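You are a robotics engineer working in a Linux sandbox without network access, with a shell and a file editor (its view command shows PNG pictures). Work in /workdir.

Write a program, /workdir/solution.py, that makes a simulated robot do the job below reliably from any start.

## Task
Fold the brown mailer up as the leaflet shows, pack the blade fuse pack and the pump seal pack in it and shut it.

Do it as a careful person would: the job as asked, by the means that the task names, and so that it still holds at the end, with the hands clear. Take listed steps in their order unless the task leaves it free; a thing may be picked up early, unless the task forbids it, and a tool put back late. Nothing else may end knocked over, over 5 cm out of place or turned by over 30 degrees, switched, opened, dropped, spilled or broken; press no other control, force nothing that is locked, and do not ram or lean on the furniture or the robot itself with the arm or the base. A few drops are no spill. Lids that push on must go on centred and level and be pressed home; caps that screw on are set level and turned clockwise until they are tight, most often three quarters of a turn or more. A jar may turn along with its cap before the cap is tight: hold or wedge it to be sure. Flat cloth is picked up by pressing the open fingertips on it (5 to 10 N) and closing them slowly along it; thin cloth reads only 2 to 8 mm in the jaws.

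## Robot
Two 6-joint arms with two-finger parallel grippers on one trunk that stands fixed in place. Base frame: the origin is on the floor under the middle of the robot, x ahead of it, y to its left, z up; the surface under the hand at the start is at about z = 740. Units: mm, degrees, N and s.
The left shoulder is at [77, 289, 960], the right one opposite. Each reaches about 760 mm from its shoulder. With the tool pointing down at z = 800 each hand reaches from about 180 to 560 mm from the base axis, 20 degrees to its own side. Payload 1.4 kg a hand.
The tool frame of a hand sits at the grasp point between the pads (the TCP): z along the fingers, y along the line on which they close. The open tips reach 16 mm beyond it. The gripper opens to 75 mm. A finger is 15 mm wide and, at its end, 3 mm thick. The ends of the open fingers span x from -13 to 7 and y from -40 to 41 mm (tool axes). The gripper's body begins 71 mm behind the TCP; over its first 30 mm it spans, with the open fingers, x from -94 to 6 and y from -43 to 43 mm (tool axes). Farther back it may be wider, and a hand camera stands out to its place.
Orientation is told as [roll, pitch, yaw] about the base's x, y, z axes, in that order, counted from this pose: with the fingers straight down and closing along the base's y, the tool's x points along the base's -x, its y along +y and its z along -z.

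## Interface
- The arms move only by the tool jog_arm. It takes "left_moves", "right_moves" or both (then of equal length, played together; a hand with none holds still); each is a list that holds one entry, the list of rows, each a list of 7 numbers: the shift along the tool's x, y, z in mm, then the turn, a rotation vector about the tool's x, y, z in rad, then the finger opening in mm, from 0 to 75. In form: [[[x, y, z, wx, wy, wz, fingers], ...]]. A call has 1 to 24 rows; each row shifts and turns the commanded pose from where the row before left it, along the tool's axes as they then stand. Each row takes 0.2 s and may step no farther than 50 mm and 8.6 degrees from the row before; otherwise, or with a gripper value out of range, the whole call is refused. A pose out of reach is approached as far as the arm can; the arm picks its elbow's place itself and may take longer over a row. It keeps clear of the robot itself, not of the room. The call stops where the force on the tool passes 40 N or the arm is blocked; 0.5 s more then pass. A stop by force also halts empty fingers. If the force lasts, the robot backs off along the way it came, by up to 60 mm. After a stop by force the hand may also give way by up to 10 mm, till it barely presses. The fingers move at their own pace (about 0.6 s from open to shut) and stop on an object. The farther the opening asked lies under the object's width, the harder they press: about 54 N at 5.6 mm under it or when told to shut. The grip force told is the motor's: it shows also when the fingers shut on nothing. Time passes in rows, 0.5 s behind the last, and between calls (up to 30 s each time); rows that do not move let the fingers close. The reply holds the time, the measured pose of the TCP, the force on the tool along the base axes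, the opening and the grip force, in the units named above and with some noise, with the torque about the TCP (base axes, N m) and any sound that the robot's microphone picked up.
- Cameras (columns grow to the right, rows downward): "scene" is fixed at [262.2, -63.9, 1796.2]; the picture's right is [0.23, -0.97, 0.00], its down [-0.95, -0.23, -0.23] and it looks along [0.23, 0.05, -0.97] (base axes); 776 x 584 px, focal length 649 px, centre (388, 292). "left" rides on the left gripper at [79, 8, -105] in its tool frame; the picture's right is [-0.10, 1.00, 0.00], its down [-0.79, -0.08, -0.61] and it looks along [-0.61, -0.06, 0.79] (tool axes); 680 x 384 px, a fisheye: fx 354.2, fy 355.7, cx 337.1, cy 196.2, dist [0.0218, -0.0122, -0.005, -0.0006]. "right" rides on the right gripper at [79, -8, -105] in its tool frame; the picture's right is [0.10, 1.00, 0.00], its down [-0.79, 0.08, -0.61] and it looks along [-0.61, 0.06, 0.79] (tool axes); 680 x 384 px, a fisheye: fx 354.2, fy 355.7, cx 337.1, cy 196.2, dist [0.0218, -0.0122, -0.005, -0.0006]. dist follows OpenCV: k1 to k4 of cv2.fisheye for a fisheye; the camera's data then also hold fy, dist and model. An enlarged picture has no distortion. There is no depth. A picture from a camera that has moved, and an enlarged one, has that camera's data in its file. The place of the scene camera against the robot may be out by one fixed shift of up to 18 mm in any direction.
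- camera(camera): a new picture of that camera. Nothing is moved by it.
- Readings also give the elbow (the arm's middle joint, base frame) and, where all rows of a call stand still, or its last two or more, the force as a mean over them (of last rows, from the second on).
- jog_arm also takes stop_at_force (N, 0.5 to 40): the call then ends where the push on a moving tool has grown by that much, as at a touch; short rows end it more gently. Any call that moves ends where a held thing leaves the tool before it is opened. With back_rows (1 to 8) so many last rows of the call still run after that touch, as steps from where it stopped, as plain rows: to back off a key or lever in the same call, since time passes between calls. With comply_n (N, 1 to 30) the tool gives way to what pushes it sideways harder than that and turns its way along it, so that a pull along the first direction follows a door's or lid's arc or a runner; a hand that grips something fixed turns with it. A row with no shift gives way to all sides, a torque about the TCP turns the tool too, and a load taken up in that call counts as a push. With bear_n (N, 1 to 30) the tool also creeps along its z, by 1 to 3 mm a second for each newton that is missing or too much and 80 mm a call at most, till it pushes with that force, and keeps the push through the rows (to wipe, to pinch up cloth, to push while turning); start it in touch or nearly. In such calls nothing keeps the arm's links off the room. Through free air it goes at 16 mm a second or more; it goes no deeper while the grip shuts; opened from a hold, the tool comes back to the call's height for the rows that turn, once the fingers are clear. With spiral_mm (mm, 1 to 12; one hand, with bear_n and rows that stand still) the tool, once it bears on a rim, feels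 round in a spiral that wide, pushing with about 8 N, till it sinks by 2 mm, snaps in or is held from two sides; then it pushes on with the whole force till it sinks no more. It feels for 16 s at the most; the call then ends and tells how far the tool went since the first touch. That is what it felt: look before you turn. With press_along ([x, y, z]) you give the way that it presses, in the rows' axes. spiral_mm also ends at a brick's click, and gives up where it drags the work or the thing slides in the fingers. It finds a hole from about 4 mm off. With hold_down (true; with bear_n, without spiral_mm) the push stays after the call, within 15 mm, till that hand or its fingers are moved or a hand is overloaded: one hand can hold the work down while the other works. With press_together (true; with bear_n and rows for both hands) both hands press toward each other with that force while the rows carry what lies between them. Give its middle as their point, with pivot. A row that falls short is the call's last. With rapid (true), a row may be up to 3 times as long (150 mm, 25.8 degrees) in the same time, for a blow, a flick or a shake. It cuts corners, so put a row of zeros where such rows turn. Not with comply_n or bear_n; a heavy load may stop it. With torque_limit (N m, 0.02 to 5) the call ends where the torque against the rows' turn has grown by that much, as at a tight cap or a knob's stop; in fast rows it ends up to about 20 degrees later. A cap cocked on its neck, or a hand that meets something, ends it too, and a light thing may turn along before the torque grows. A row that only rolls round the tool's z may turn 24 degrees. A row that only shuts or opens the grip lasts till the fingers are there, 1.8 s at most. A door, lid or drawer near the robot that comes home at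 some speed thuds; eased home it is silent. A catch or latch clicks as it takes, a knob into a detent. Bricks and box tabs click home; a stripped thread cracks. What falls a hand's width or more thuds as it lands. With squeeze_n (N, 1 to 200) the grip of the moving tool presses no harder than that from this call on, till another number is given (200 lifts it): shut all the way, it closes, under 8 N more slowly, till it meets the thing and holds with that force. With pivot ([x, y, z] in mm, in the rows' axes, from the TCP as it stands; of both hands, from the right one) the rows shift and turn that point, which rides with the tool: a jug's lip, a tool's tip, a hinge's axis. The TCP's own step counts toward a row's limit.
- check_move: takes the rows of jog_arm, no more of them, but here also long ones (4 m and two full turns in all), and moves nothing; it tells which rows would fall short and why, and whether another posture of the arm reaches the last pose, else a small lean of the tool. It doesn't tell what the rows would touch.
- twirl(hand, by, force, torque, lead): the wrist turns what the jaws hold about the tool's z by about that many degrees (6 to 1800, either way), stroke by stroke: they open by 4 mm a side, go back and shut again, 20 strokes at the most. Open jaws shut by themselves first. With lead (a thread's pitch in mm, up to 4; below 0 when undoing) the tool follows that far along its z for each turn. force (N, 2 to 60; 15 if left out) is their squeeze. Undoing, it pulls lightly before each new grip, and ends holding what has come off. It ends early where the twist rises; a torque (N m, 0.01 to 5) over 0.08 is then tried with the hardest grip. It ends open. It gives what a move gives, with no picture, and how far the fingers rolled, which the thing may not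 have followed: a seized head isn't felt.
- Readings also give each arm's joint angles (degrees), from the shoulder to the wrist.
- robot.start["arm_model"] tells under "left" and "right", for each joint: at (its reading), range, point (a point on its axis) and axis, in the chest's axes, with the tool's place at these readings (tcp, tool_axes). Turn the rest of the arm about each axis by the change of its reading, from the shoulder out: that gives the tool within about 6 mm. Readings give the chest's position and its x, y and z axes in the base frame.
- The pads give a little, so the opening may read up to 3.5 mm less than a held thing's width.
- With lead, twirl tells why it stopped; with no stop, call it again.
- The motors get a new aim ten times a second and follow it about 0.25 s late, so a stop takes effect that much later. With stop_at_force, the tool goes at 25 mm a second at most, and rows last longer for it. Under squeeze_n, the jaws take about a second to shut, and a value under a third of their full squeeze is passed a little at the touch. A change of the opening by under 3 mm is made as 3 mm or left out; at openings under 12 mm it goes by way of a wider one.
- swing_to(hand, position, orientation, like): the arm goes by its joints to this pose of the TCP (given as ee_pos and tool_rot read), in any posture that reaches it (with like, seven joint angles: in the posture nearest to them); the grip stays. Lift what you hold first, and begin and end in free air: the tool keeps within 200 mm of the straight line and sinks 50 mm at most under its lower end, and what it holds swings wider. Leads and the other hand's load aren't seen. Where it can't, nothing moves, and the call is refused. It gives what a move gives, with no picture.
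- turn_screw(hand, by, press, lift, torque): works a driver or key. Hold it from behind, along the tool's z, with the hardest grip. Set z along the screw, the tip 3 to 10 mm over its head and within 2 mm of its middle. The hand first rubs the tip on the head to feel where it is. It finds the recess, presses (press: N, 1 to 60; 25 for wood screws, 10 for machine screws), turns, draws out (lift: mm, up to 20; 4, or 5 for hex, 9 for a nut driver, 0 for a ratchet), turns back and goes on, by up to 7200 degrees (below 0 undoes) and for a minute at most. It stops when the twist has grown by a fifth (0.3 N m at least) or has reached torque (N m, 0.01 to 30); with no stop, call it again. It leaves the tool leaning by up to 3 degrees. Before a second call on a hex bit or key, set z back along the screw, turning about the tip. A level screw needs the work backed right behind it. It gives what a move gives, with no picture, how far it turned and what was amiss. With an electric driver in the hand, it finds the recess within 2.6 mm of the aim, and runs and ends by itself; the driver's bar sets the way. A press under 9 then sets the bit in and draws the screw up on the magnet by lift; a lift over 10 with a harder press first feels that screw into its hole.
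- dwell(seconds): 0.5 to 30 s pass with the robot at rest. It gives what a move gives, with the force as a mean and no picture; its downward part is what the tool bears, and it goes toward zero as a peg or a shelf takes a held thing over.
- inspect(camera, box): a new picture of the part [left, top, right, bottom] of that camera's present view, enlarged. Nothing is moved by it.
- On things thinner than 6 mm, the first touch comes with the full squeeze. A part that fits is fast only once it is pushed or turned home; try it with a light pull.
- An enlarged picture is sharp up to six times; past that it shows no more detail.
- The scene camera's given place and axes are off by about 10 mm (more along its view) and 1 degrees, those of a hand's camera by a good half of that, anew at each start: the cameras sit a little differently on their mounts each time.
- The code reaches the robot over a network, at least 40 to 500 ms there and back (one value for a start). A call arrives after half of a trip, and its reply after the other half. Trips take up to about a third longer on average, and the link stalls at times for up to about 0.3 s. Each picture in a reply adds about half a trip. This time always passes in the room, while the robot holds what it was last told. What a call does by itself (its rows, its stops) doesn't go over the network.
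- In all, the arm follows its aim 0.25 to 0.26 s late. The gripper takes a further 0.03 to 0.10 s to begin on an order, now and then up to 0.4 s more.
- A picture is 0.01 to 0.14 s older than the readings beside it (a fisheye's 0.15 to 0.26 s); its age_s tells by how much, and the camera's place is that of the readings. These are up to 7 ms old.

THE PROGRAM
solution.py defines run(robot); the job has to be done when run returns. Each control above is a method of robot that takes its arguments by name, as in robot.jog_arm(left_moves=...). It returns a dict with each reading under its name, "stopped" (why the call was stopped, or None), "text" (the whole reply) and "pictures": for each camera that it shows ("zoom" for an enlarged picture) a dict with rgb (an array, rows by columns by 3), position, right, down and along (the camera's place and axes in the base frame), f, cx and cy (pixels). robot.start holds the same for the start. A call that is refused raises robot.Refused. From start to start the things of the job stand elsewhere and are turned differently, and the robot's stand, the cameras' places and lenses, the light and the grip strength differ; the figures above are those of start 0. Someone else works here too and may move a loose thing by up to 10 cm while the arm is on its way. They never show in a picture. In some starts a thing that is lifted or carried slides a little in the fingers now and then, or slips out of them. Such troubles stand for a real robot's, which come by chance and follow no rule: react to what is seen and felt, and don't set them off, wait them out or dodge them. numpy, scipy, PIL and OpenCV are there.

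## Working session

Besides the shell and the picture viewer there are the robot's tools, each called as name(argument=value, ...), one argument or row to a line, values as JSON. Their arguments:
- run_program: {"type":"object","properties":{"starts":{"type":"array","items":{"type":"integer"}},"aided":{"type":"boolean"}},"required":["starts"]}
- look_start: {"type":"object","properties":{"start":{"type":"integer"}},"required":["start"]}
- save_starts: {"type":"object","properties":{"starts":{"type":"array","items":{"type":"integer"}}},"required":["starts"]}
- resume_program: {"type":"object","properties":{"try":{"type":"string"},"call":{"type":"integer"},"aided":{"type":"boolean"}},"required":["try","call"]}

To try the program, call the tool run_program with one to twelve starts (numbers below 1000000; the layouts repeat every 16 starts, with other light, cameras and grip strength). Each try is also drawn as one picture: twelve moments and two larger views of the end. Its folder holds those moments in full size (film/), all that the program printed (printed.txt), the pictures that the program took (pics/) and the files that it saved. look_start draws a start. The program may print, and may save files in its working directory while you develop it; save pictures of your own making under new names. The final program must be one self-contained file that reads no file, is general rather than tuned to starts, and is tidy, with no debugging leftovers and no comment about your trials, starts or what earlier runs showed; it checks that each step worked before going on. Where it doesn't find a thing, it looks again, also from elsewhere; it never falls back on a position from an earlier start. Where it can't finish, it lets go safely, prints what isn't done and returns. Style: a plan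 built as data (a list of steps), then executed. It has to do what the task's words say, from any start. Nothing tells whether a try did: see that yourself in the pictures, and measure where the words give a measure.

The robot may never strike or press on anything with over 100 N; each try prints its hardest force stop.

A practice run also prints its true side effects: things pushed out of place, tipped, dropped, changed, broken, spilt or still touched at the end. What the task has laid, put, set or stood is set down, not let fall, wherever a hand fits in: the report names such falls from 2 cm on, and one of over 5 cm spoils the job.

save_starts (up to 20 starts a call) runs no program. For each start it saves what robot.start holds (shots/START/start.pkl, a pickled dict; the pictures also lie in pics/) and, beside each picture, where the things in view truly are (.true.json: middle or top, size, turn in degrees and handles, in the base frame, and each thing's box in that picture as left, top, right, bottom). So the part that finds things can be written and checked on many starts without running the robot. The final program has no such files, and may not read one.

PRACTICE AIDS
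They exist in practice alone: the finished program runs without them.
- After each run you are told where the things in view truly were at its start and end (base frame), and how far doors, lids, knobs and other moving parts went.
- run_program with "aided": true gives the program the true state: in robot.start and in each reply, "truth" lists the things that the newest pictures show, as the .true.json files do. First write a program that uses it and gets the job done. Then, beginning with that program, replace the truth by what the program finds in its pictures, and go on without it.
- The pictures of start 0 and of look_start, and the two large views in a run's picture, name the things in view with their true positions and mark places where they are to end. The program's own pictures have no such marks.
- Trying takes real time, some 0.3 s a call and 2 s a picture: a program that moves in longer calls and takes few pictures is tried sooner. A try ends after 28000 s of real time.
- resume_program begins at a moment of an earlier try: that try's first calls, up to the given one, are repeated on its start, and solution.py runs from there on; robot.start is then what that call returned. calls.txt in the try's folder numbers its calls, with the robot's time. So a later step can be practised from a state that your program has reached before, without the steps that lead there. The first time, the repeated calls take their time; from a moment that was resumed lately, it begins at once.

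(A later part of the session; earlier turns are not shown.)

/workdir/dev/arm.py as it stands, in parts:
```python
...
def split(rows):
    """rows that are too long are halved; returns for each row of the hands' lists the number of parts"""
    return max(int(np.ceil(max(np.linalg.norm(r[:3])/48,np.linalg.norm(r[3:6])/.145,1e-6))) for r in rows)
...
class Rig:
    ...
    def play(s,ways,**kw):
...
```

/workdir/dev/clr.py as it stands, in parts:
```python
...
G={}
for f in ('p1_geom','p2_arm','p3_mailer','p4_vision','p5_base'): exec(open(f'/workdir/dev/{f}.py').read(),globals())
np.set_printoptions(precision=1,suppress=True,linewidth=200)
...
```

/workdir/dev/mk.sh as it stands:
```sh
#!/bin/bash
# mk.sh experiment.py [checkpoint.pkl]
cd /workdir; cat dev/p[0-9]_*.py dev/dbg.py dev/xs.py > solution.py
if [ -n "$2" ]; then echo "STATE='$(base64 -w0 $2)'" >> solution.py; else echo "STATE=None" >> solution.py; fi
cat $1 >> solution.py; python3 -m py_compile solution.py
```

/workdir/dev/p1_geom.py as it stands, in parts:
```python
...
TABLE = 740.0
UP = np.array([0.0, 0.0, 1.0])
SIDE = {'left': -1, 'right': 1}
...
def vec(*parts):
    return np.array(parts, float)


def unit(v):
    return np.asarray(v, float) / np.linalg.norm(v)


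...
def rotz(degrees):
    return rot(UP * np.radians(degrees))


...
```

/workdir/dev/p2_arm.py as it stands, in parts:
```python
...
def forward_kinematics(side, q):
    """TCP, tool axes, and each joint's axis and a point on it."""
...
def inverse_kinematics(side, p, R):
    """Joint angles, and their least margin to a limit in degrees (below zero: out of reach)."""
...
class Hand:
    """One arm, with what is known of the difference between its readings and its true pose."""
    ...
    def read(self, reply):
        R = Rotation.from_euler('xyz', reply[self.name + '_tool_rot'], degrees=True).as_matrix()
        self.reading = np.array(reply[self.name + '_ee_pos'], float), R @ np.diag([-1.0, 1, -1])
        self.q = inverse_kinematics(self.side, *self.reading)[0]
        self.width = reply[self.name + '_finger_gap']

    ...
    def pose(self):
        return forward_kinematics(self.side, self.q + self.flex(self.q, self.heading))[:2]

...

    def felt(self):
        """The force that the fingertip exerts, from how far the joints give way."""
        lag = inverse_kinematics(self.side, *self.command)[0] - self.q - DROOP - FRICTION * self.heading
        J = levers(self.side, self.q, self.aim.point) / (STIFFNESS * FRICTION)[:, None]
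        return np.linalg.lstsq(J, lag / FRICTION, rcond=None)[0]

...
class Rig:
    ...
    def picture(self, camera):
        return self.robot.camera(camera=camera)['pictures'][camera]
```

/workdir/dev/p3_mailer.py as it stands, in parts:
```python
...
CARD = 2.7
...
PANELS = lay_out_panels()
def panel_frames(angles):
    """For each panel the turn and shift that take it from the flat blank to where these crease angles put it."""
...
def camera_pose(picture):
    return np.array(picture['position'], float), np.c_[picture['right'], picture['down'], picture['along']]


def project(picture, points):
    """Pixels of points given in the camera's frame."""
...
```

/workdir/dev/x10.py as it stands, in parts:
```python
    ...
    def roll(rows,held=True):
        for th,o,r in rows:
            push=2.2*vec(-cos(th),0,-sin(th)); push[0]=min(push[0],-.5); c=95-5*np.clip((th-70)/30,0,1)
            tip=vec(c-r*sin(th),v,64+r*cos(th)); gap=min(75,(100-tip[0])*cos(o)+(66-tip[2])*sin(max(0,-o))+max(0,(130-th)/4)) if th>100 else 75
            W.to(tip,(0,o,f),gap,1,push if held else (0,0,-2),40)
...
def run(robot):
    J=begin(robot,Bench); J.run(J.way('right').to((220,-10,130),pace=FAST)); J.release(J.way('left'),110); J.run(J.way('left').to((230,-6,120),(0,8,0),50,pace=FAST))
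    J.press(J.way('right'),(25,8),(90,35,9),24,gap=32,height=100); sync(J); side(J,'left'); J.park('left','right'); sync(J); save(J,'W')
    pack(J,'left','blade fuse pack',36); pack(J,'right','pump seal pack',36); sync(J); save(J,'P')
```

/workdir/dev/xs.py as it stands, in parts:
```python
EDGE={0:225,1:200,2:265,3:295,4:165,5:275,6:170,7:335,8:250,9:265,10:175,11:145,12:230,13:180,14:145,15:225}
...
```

View /tmp/m.png

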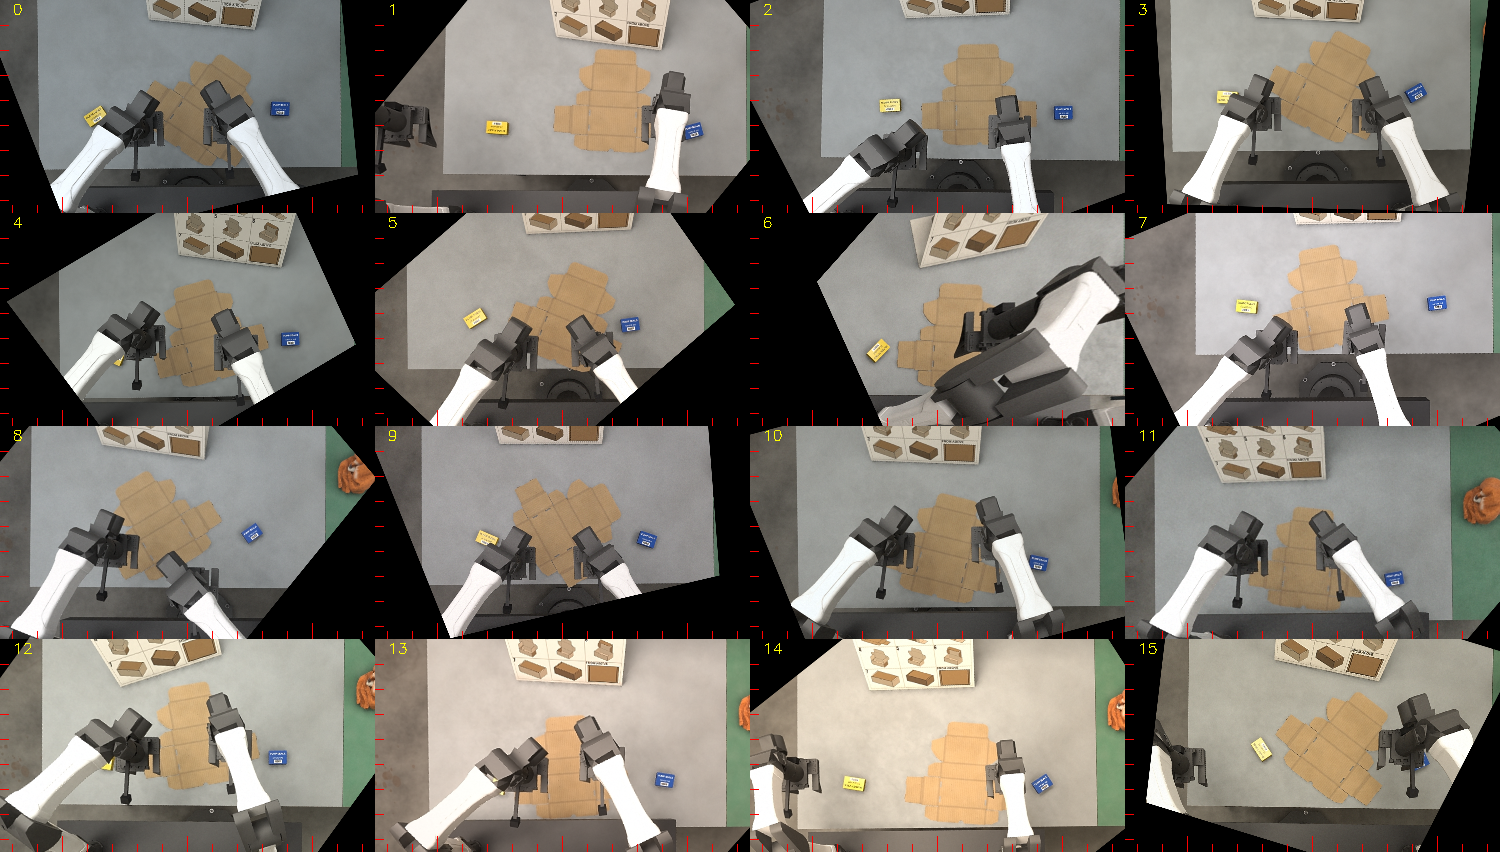

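```bash
cd /workdir; cat > dev/p4b_see.py <<'E'


# ---------------------------------------------------------------- seeing the mailer at any stage

NAMES = list(PANELS)
MOVES_WITH = np.eye(len(NAMES), dtype=bool)    # [a, b]: panel b swings on the crease of panel a
for _name in NAMES[1:]:
    MOVES_WITH[:, NAMES.index(_name)] |= MOVES_WITH[:, NAMES.index(PANELS[_name][0])]
CHART = np.full((600, 600), -1, np.int32)      # the panel at each millimetre of the flat blank
for _name in NAMES:
    cv2.fillPoly(CHART, [np.int32(np.round(PANELS[_name][3])) + 300], NAMES.index(_name))


def panel_marks():
    """Rows of panel, point and direction along the outline for marks on each panel's edges; no direction on its face."""
    marks = [(CHART[v + 300, u + 300], u, v, CARD / 2, 0, 0, 0) for u in range(-228, 229, 12) for v in range(-113, 285, 12)
             if CHART[v + 300, u + 300] >= 0]
    for index, name in enumerate(NAMES):
        outline = np.array(PANELS[name][3], float)
        for a, b in zip(outline, np.roll(outline, -1, 0)):
            count = round(np.linalg.norm(b - a) / 5.5)
            marks += [(index, *(a + (b - a) * (k + 0.5) / count), CARD / 2, *unit(b - a), 0) for k in range(count)]
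    marks = np.array(marks)
    return marks[:, 0].astype(int), marks[:, 1:4], marks[:, 4:]


MARK_PANEL, MARK_POINT, MARK_ALONG = panel_marks()
ON_EDGE = MARK_ALONG.any(1)


class Shape:
    """The mailer in the base frame: where it stands and how far each crease is folded."""

    def __init__(self, origin, yaw, angles):
        self.origin, self.yaw, self.angles = origin, yaw, angles
        M, frames = rotz(yaw), panel_frames(angles)
        self.R = np.array([M @ frames[name][0] for name in NAMES])
        self.t = np.array([origin + M @ frames[name][1] for name in NAMES])
        self.points = np.einsum('nij,nj->ni', self.R[MARK_PANEL], MARK_POINT) + self.t[MARK_PANEL]

    def folded(self, name, angle):
        return Shape(self.origin, self.yaw, {**self.angles, name: angle})

    def cast(self, eye, points):
        """The first panel on the line of sight to each point (-1: none), and how far beyond the point it lies."""
        start = np.einsum('pji,pj->pi', self.R, eye - self.t)[:, None]
        rays = (points - eye) @ self.R
        reach = (CARD / 2 - start[..., 2]) / (rays[..., 2] + 1e-9)
        u, v = np.moveaxis(np.clip(start[..., :2] + reach[..., None] * rays[..., :2] + 300.5, 0, 599).astype(int), -1, 0)
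        reach[(CHART[v, u] != np.arange(len(NAMES))[:, None]) | (reach < 0)] = np.inf
        first = reach.min(0)
        return np.where(first < np.inf, reach.argmin(0), -1), (first - 1) * np.linalg.norm(points - eye, axis=1)

    def motions(self, panels, points):
        """How these points move for each mm along x and y, each degree of yaw and each degree of every crease."""
        columns = [np.broadcast_to(axis, points.shape) for axis in np.eye(3)[:2]]
        columns.append(np.radians(np.cross(UP, points - self.origin)))
        for k, name in enumerate(NAMES[1:], 1):
            crease, axis = self.R[k] @ vec(*PANELS[name][1], CARD / 2) + self.t[k], self.R[k] @ vec(*PANELS[name][2], 0)
            columns.append(np.radians(np.cross(axis, points - crease)) * MOVES_WITH[k, panels, None])
        return np.stack(columns, -1)


class View:
    """A picture, the true pose of its camera, and the balls that stand for the arms in it."""

    def __init__(self, picture, place, axes, balls):
        self.picture, self.place, self.axes, self.balls = picture, place, axes, balls
        rgb = cv2.GaussianBlur(picture['rgb'].astype('f'), (0, 0), 0.8) + 3
        pale = rgb[(rgb.min(2) > 0.75 * rgb.max(2)) & (rgb.max(2) > 80) & (rgb.max(2) < 250)]
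        if len(pale) > 2000:
            rgb /= np.median(pale / pale.mean(1, keepdims=True), 0)
        self.hsv = cv2.cvtColor(rgb, cv2.COLOR_RGB2HSV)
        hue, saturation = self.hsv[..., 0], self.hsv[..., 1]
        self.card = np.clip((saturation - 0.16) / 0.2, 0, 1) * np.clip(np.minimum(hue - 12, 46 - hue) / 5, 0, 1)
        self.light = np.log(rgb.mean(2))

    def sample(self, image, points):
        """The image's values where it shows these points; nan outside it."""
        pixels = project(self.picture, (points - self.place) @ self.axes).astype('f')
        rows = pixels.reshape(len(pixels), -1, 2)
        values = cv2.remap(image, rows[..., 0], rows[..., 1], cv2.INTER_LINEAR, borderValue=(np.nan,) * 3)
        return values.reshape(pixels.shape[:-1] + image.shape[2:])

    def clear(self, points):
        """Which points lie in the picture with no arm before them."""
        rays, centres = points - self.place, self.balls[:, :3] - self.place
        length = np.linalg.norm(rays, axis=-1, keepdims=True)
        along = rays / length @ centres.T
        hidden = ((centres ** 2).sum(1) - along ** 2 < self.balls[:, 3] ** 2) & (along > 0) & (along < length + 15)
        return ~hidden.any(-1) & np.isfinite(self.sample(self.light, points))

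    def edges(self, shape, marks, reach):
        """For those of these edge marks that should show: the mark, its direction across the edge, and for each
        step across how well the picture shows an edge there (1: well)."""
        points = shape.points[marks]
        along = np.einsum('nij,nj->ni', shape.R[MARK_PANEL[marks]], MARK_ALONG[marks])
        sight = (points - self.place) / np.linalg.norm(points - self.place, axis=1, keepdims=True)
        across = np.cross(along, sight)
        length = np.linalg.norm(across, axis=1, keepdims=True)
        across /= length + 1e-9
        normals = shape.R[:, :, 2]
        across *= np.sign((normals[MARK_PANEL[marks]] * sight).sum(1, keepdims=True))
        panel, beyond = (part.reshape(3, -1) for part in shape.cast(
            self.place, np.concatenate([points - 3 * across, points, points + 4 * across])))
        outline = panel[2] < 0
        step = np.abs((normals[panel[0]] * normals[panel[2]]).sum(1)) < 0.85
        with np.errstate(invalid='ignore'):
            step |= beyond[2] - beyond[0] > 25
        shown = (panel[0] == MARK_PANEL[marks]) & (beyond[1] > -5) & (outline | step) & (length[:, 0] > 0.35)
        shown[shown] = self.clear(points[shown])
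        marks, points, along, across, outline = (part[shown] for part in (marks, points, along, across, outline))
        steps = np.arange(-reach - 1.5, reach + 1.6, 0.5)
        if not len(marks):
            return marks, across, outline, np.zeros((0, len(steps) - 6))
        thick = np.abs((normals[MARK_PANEL[marks]] * across).sum(1)) * CARD / 2 * outline
        comb = (points[:, None, None] + across[:, None, None] * (thick[:, None] + steps)[:, :, None, None]
                + along[:, None, None] * vec(-2, 0, 2)[:, None])
        card, light = (self.sample(image, comb).mean(2) for image in (self.card, self.light))
        drop = (card[:, :-6] + card[:, 1:-5] + card[:, 2:-4] - card[:, 4:-2] - card[:, 5:-1] - card[:, 6:]) / 2
        change = np.abs(light[:, 1:-5] + light[:, 2:-4] - light[:, 4:-2] - light[:, 5:-1]) / 0.4
        return marks, across, outline, np.nan_to_num(np.where(outline[:, None], drop, change))

    def agreement(self, shape, chosen):
        """How much of the picture this shape explains, judged by the chosen marks."""
        strength = self.edges(shape, np.flatnonzero(ON_EDGE & chosen), 3)[3]
        faces = np.flatnonzero(~ON_EDGE & chosen)
        points = shape.points[faces]
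        sight = (points - self.place) / np.linalg.norm(points - self.place, axis=1, keepdims=True)
        area = np.abs((shape.R[MARK_PANEL[faces], :, 2] * sight).sum(1))
        area *= (shape.cast(self.place, points)[0] == MARK_PANEL[faces]) & self.clear(points)
        return (np.minimum(strength.max(1), 1) - 0.55).sum() + np.nansum(area * (2.5 * self.sample(self.card, points) - 2))


def scan(views, shape, name, angles):
    """The shape with this crease at the one of these angles that suits the views best."""
    chosen = np.ones(len(MARK_PANEL), bool)
    shapes = [shape.folded(name, angle) for angle in angles]
    return max(shapes, key=lambda trial: sum(view.agreement(trial, chosen) for view in views))


def refine(views, shape, play, reaches):
    """Fit the shape to the edges in the views; play tells by how many degrees each crease may be off.
    Also the share of its outline that the views bear out, and the count of marks that do."""
    spread = np.r_[15, 15, 6, [play.get(name, 0.01) for name in NAMES[1:]], [0.8] * 3 * len(views)]
    count, total = len(NAMES) + 2, np.zeros(len(spread))
    places = [view.place for view in views]
    for reach in reaches:
        rows, gaps, trust, outlines = [], [], [], []
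        for k, view in enumerate(views):
            marks, across, outline, strength = view.edges(shape, np.flatnonzero(ON_EDGE), reach)
            steps = np.arange(-reach, reach + 0.1, 0.5)
            best = np.argmax(np.where(outline[:, None], strength, np.sqrt(np.abs(strength))) * (1 - 0.3 * np.abs(steps) / reach), 1)
            row = np.zeros((len(marks), len(spread)))
            row[:, :count] = np.einsum('ni,nik->nk', across, shape.motions(MARK_PANEL[marks], shape.points[marks]))
            row[:, count + 3 * k:count + 3 * k + 3] = -across
            rows.append(row)
            gaps.append(steps[best])
            trust.append((strength[np.arange(len(best)), best] > 0.5) * np.where(outline, 0.3, 0.08))
            outlines.append(outline)
        rows, gaps, trust, outlines = map(np.concatenate, (rows, gaps, trust, outlines))
        change = np.zeros(len(spread))
        for scale in np.geomspace(reach / 2, 0.6 + reach / 8, 8):
            weighted = rows.T * trust / (1 + ((gaps - rows @ change) / scale) ** 2) ** 2
            change = np.linalg.solve(weighted @ rows + np.diag(spread ** -2), weighted @ gaps - total / spread ** 2)
        total += change
        shape = Shape(shape.origin + vec(*change[:2], 0), shape.yaw + change[2],
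                      {name: shape.angles.get(name, 0) + more for name, more in zip(NAMES[1:], change[3:])})
        for view, more in zip(views, change[count:].reshape(-1, 3)):
            view.place = view.place + more
    for view, place in zip(views, places):
        view.place = place
    good = ((trust > 0) & (np.abs(gaps - rows @ change) < 1.8) & outlines).sum()
    return shape, good / max(outlines.sum(), 1), good


# ---------------------------------------------------------------- searching the table

def table_grid(x, y, step, height=0.0):
    return np.stack(np.meshgrid(np.arange(*x, step), np.arange(*y, step), [TABLE + height], indexing='ij'), -1)[:, :, 0]


def search(views, shape, yaws):
    """Move the shape to the place, and the one of these yaws, at which it covers most of the card in view."""
    step, half = 5, 70
    grid = table_grid((-150, 1000), (-750, 750), step)
    scores = np.zeros((len(yaws), grid.shape[0] - 2 * half, grid.shape[1] - 2 * half))
    for view in views:
        card = np.nan_to_num((2 * view.sample(view.card, grid) - 1) * view.clear(grid)).astype('f')
        for score, yaw in zip(scores, yaws):
            trial, stamp = Shape(shape.origin, yaw, shape.angles), np.zeros((2 * half + 1,) * 2, 'f')
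            for R, t, panel in zip(trial.R, trial.t, PANELS.values()):
                rays = np.array(panel[3]) @ R[:, :2].T + t - view.place
                shadow = view.place + rays * (TABLE - view.place[2]) / np.minimum(rays[:, 2:], -20) - shape.origin
                cv2.fillPoly(stamp, [np.int32(np.round(shadow[:, 1::-1] / step + half))], 1)
            score += cv2.matchTemplate(card, stamp, cv2.TM_CCORR)
    turn, row, column = np.unravel_index(scores.argmax(), scores.shape)
    return Shape(grid[row + half, column + half], yaws[turn], shape.angles)


def table_front(views):
    """The x of the table's front edge: where the pale top begins."""
    grid, votes = table_grid((90, 420), (-440, 440), 2.0), 0
    for view in views:
        light = np.where(view.clear(grid) & (view.sample(view.hsv, grid)[..., 1] < 0.25), view.sample(view.light, grid), np.nan)
        rise = light[4:] - light[:-4]
        votes += np.nansum(np.clip(rise, 0, 0.5) * (light[4:] > np.nanmedian(light[-40:]) - 0.3), 1)
    return grid[2 + np.argmax(np.convolve(votes, [1, 2, 3, 2, 1], 'same')), 0, 0]


PACKS = {'blade fuse pack': ((43, 70), (80, 48, 18)), 'pump seal pack': ((205, 240), (70, 52, 19))}    # hues, size


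def pack_colour(view, name):
    (low, high), (hue, saturation, value) = PACKS[name][0], np.moveaxis(view.hsv, -1, 0)
    return ((hue > low) & (hue < high) & (saturation > 0.35) & (value > 25)).astype('f')


def find_pack(view, name, floor=0.0):
    """The middle of the pack's base and the heading of its long side, if the view shows the whole of it."""
    length, width, height = PACKS[name][1]
    grids = [table_grid((130, 700), (-700, 600), 1.5, floor + level) for level in (0, height)]
    hulls = []
    for grid in grids:
        mask = cv2.morphologyEx(np.uint8(view.sample(pack_colour(view, name), grid) > 0.5), cv2.MORPH_CLOSE, np.ones((7, 7)))
        contours = cv2.findContours(mask, cv2.RETR_EXTERNAL, cv2.CHAIN_APPROX_SIMPLE)[0]
        hulls.append([cv2.convexHull(contour).astype('f') * 1.5 for contour in contours if cv2.contourArea(contour) > 700])
    for base in hulls[0]:
        for top in hulls[1]:
            area, common = cv2.intersectConvexConvex(base, top)
            if area > 0.75 * length * width:
                (y, x), sides, turn = cv2.minAreaRect(common)
                if np.abs(np.sort(sides) - (width, length)).max() < 8:
                    return grids[0][0, 0] + (x, y, 0), -turn + 90 * (sides[0] > sides[1])
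    return None
E
python3 - <<'E'
s=open('/workdir/dev/p2_arm.py').read()
s=s.replace('''    def felt(self):''','''    def balls(self, whole=True):
        """Rows of centre and radius of balls that cover the gripper; if whole, also its camera and the arm."""
        parts = [(x, y, -80, 34) for x in (-70, -20) for y in (-45, 0, 45)]
        for z, thick, back in ((11, 3, -9), (0, 5, -20), (-13, 9, -32), (-28, 16, -46), (-46, 26, -80)):
            parts += [(x, side * (self.width + thick) / 2, z, thick / 2 + 8) for side in (-1, 1)
                      for x in np.linspace(2, back + 4, 4)]
        if whole:
            parts += [(87, 0, -115, 30), (55, 0, -120, 18), (25, 0, -120, 18), (-44, 0, -125, 48)]
        parts, (p, R) = np.array(parts, float), self.pose()
        parts[:, :3] = p + parts[:, :3] @ R.T
        joints = forward_kinematics(self.side, self.q)[3]
        links = [(*point, 58) for a, b in zip(joints[1:4], joints[2:5]) for point in np.linspace(a, b, 7)]
        return np.r_[parts, links] if whole else parts

    def felt(self):''')
open('/workdir/dev/p2_arm.py','w').write(s)
E
sed -i 's#dev/p\[0-9\]_\*.py#dev/p[0-9]*_*.py#' dev/mk.sh; ls dev/p[0-9]*_*.py
cat > dev/t_search.py <<'E'
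import sys,pickle,json,glob,time
for f in ('p1_geom','p2_arm','p3_mailer','p4_vision','p4b_see'): exec(open(f'dev/{f}.py').read())
exec(open('dev/xs.py').read()); np.set_printoptions(precision=1,suppress=True)
for k in map(int,sys.argv[1:]) if sys.argv[1:] else range(16):
    s=pickle.load(open(f'shots/{k}/start.pkl','rb')); T={t['name']:t for t in json.load(open(f'shots/{k}/pics/000_scene.true.json'))['things']}
    H={n:Hand(n,s) for n in SIDE}; t0=time.time()
    V=[View(s['pictures'][c],*camera_pose(s['pictures'][c]),np.concatenate([h.balls(n!=c) for n,h in H.items()])) for c in ('scene','left','right')]
    S=search(V[:1],Shape(vec(400,0,TABLE),0,{}),np.arange(-180,180,4)); t1=time.time(); m=T['brown mailer']
    S2,q,n=refine(V[:1],S,{},(14,8,4,3)); t2=time.time()
    out=f"{k} d={S.origin[:2]-m['centre'][:2]} {S.yaw-m['yaw']:.0f} -> {S2.origin[:2]-m['centre'][:2]} {S2.yaw-m['yaw']:.1f} q{q:.2f} n{n} edge {table_front(V[:1])-EDGE[k]:.0f}"
    for name in PACKS:
        for c,v in zip('slr',V):
            r=find_pack(v,name)
            if r and name in T: out+=f" | {name[0]}{c} {(r[0][:2]-T[name]['centre'][:2]).round()} {(r[1]-T[name]['yaw']+90)%180-90:.0f}"
    print(out,f'{t1-t0:.1f} {t2-t1:.1f} {time.time()-t2:.1f}')
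E
python3 dev/t_search.py
```

```text
dev/p1_geom.py
dev/p2_arm.py
dev/p3_mailer.py
dev/p4_vision.py
dev/p4b_see.py
dev/p5_base.py
0 d=[ 3. 10.] 1 -> [ 5.2 10.8] 0.4 q0.83 n157 edge 5 | bs [ 3. 15.] 1 | bl [-3.  1.] -3 | ps [9. 9.] 0 | pr [15. 26.] 3 0.7 0.0 0.3
1 d=[-22. -12.] 0 -> [-21.  -10.4] -0.8 q0.84 n194 edge 4 | bs [-19.  -5.] -0 | bl [ 17. -14.] 2 | ps [-23. -14.] -1 | pr [0. 1.] 1 0.5 0.0 0.2
2 d=[-11. -13.] 1 -> [-11.5 -10.7] -0.2 q0.57 n147 edge 3 | bs [ -7. -11.] -1 | br [-17.  23.] -4 | ps [-13.  -6.] -1 | pl [  5. -11.] 1 0.5 0.0 0.2
3 d=[ 23. -16.] 2 -> [ 24.2 -12.1] 1.2 q0.73 n190 edge 5 | bl [ 8. -5.] -0 | ps [ 28. -10.] 1 | pr [ 5. -1.] 1 0.6 0.0 0.2
4 d=[-15.  -5.] -1 -> [-14.6  -6.8] 0.6 q0.48 n101 edge 1 | bl [5. 4.] -3 | br [-7. -4.] -1 | ps [-6.  3.] 0 | pr [-4.  6.] -2 0.5 0.0 0.2
5 d=[ 1. -3.] 0 -> [ 1.1 -1.7] 0.5 q0.58 n128 edge 7 | bs [ 1. -3.] -0 | bl [-18.  44.] 0 | br [2. 8.] -3 | ps [4. 3.] 0 | pr [-17.   8.] -2 0.5 0.0 0.2
6 d=[ 9. -4.] 1 -> [ 8.9 -2.5] 1.5 q0.60 n102 edge 6 | bs [2. 8.] 0 | bl [-8. -6.] -3 | pr [-1. -2.] 2 0.7 0.0 0.2
7 d=[ 7. -3.] 0 -> [ 9.3 -2.7] 0.8 q0.50 n132 edge 3 | bs [ 9. -8.] 2 | bl [-15.  35.] 0 | ps [14. -1.] 0 | pr [24. 23.] 8 0.5 0.0 0.2
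8 d=[-23.  18.] -2 -> [-24.5  14.8] -1.5 q0.39 n91 edge 6 | bl [-6.  4.] 3 | br [-0. 16.] 2 | ps [-24.  15.] -1 | pl [23. -5.] 3 0.5 0.0 0.2
9 d=[-16.   0.] -1 -> [-18.2  -1.2] -0.4 q0.30 n72 edge 5 | bs [-11. -10.] 2 | bl [ 2. -4.] 1 | ps [-8.  7.] 1 | pr [  5. -29.] 1 0.6 0.0 0.2
10 d=[ 7. 20.] 0 -> [ 3.9 20.7] 0.1 q0.87 n164 edge 3 | bl [-23.  -8.] 4 | ps [ 5. 19.] 1 | pr [-3. 12.] -1 0.5 0.0 0.2
11 d=[-2.  2.] 1 -> [-4.2  5. ] 1.0 q0.40 n67 edge 9 | bl [  3. -31.] 1 | br [-5. -2.] 1 | ps [-3. 12.] 1 | pr [ 2. -3.] 0 0.5 0.0 0.2
12 d=[12.  2.] -1 -> [13.5  0.5] -0.6 q0.56 n89 edge 6 | bl [-9.  5.] -3 | ps [10.  0.] -1 | pr [1. 7.] 2 0.6 0.0 0.2
13 d=[23.  2.] -2 -> [23.8  5.8] 0.6 q0.20 n29 edge 2 | bl [-20.   3.] -0 | br [-18.  27.] 3 | ps [23. 12.] -1 | pr [16. 21.] 2 0.5 0.0 0.2
14 d=[-31.  24.] -1 -> [-25.8  25.7] 0.9 q0.44 n106 edge 3 | bs [-33.  29.] -0 | bl [-1.  3.] 2 | ps [-24.  31.] 1 | pr [3. 2.] -5 0.5 0.0 0.2
15 d=[  7. -34.] -1 -> [  3.7 -31.6] -1.0 q0.78 n217 edge 3 | br [-11.  10.] 1 | pr [6. 4.] 2 0.7 0.0 0.2
```

```bash
cd /workdir; cat > dev/t_lib.py <<'E'
import sys,pickle,json,glob,time
for f in ('p1_geom','p2_arm','p3_mailer','p4_vision','p4b_see'): exec(open(f'/workdir/dev/{f}.py').read())
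np.set_printoptions(precision=1,suppress=True,linewidth=200)
def overlay(v,S,zoom=1):
    im=cv2.resize(v.picture['rgb'][...,::-1],None,fx=zoom,fy=zoom,interpolation=cv2.INTER_CUBIC).copy()
    marks,across,outline,st=v.edges(S,np.flatnonzero(ON_EDGE),3)
    px=project(v.picture,(S.points[marks]-v.place)@v.axes)
    for p,o,s in zip(px,outline,st.max(1) if len(marks) else []):
        cv2.circle(im,tuple(np.int32(np.round((p+.5)*zoom-.5))),1,((0,255,0) if o else (255,255,0)) if s>.5 else ((0,0,255) if o else (255,0,255)),-1)
    return im
def short(n): return {'front': 'F', 'back': 'B', 'lid': 'lid', 'tuck': 'tk'}.get(n) or (('e' + n.split()[1][0].upper()) if 'ear' in n else n.split()[1][0]) + n[0].upper()
E
cat > dev/t_old.py <<'E'
exec(open('dev/t_lib.py').read())
def load(f):
    d=pickle.load(open(f,'rb')); p={**d['meta'],'rgb':cv2.imdecode(d['png'],1)}; B=[]
    for n,(pose,w) in d['hands'].items():
        h=Hand.__new__(Hand); h.side=SIDE[n]; h.width=w; h.pose=lambda pose=pose:pose; h.q=inverse_kinematics(h.side,*pose)[0]; B.append(h.balls(n!=d['cam']))
    m=d['T']['brown mailer']; return View(p,*d['pose'],np.concatenate(B)),Shape(vec(*(m['centre'][:2]+d['off'][:2]),TABLE),m['yaw']+d['off'][2],d['ang']),d
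ims=[]
for f in sys.argv[1:]:
    v,S,d=load(f); t=time.time(); S2,q,n=refine([v],S,{k:5 for k in NAMES},(8,4,3))
    print(f[5:8],f[-14:-4],S2.origin[:2]-S.origin[:2],round(S2.yaw-S.yaw,1),f'q{q:.2f} n{n}',' '.join(f'{short(k)}{S2.angles[k]-S.angles.get(k,0):+.0f}' for k in NAMES[1:] if abs(S2.angles[k]-S.angles.get(k,0))>1.5),f'{time.time()-t:.2f}s'); ims.append(overlay(v,S2))
cv2.imwrite('/tmp/m.png',np.vstack([np.hstack(ims[i:i+2]) for i in range(0,len(ims),2)]))
E
python3 dev/t_old.py runs/034*/view_235* runs/036*/view_244* runs/036*/view_256* runs/045*/view_273* runs/061*/view_533* runs/048*/view_321*
```

```text
034 _235_right [0.6 0.6] 0.7 q0.87 n123 F-5 0.02s
036 _244_right [-0.7  0.6] 0.3 q0.94 n170 tk+2 0.02s
036 _256_right [0.5 1.2] 0.5 q0.86 n111 F-2 0.02s
045 _273_right [-1.6 -6.1] 0.4 q0.84 n49 oR+2 0.01s
061 _533_right [-0.7 -1.7] 0.2 q0.97 n65 F-2 lid-2 tk+2 0.02s
048 w_321_left [-0.4 -1.1] -0.4 q0.68 n64 F+2 oL-2 0.02s
```

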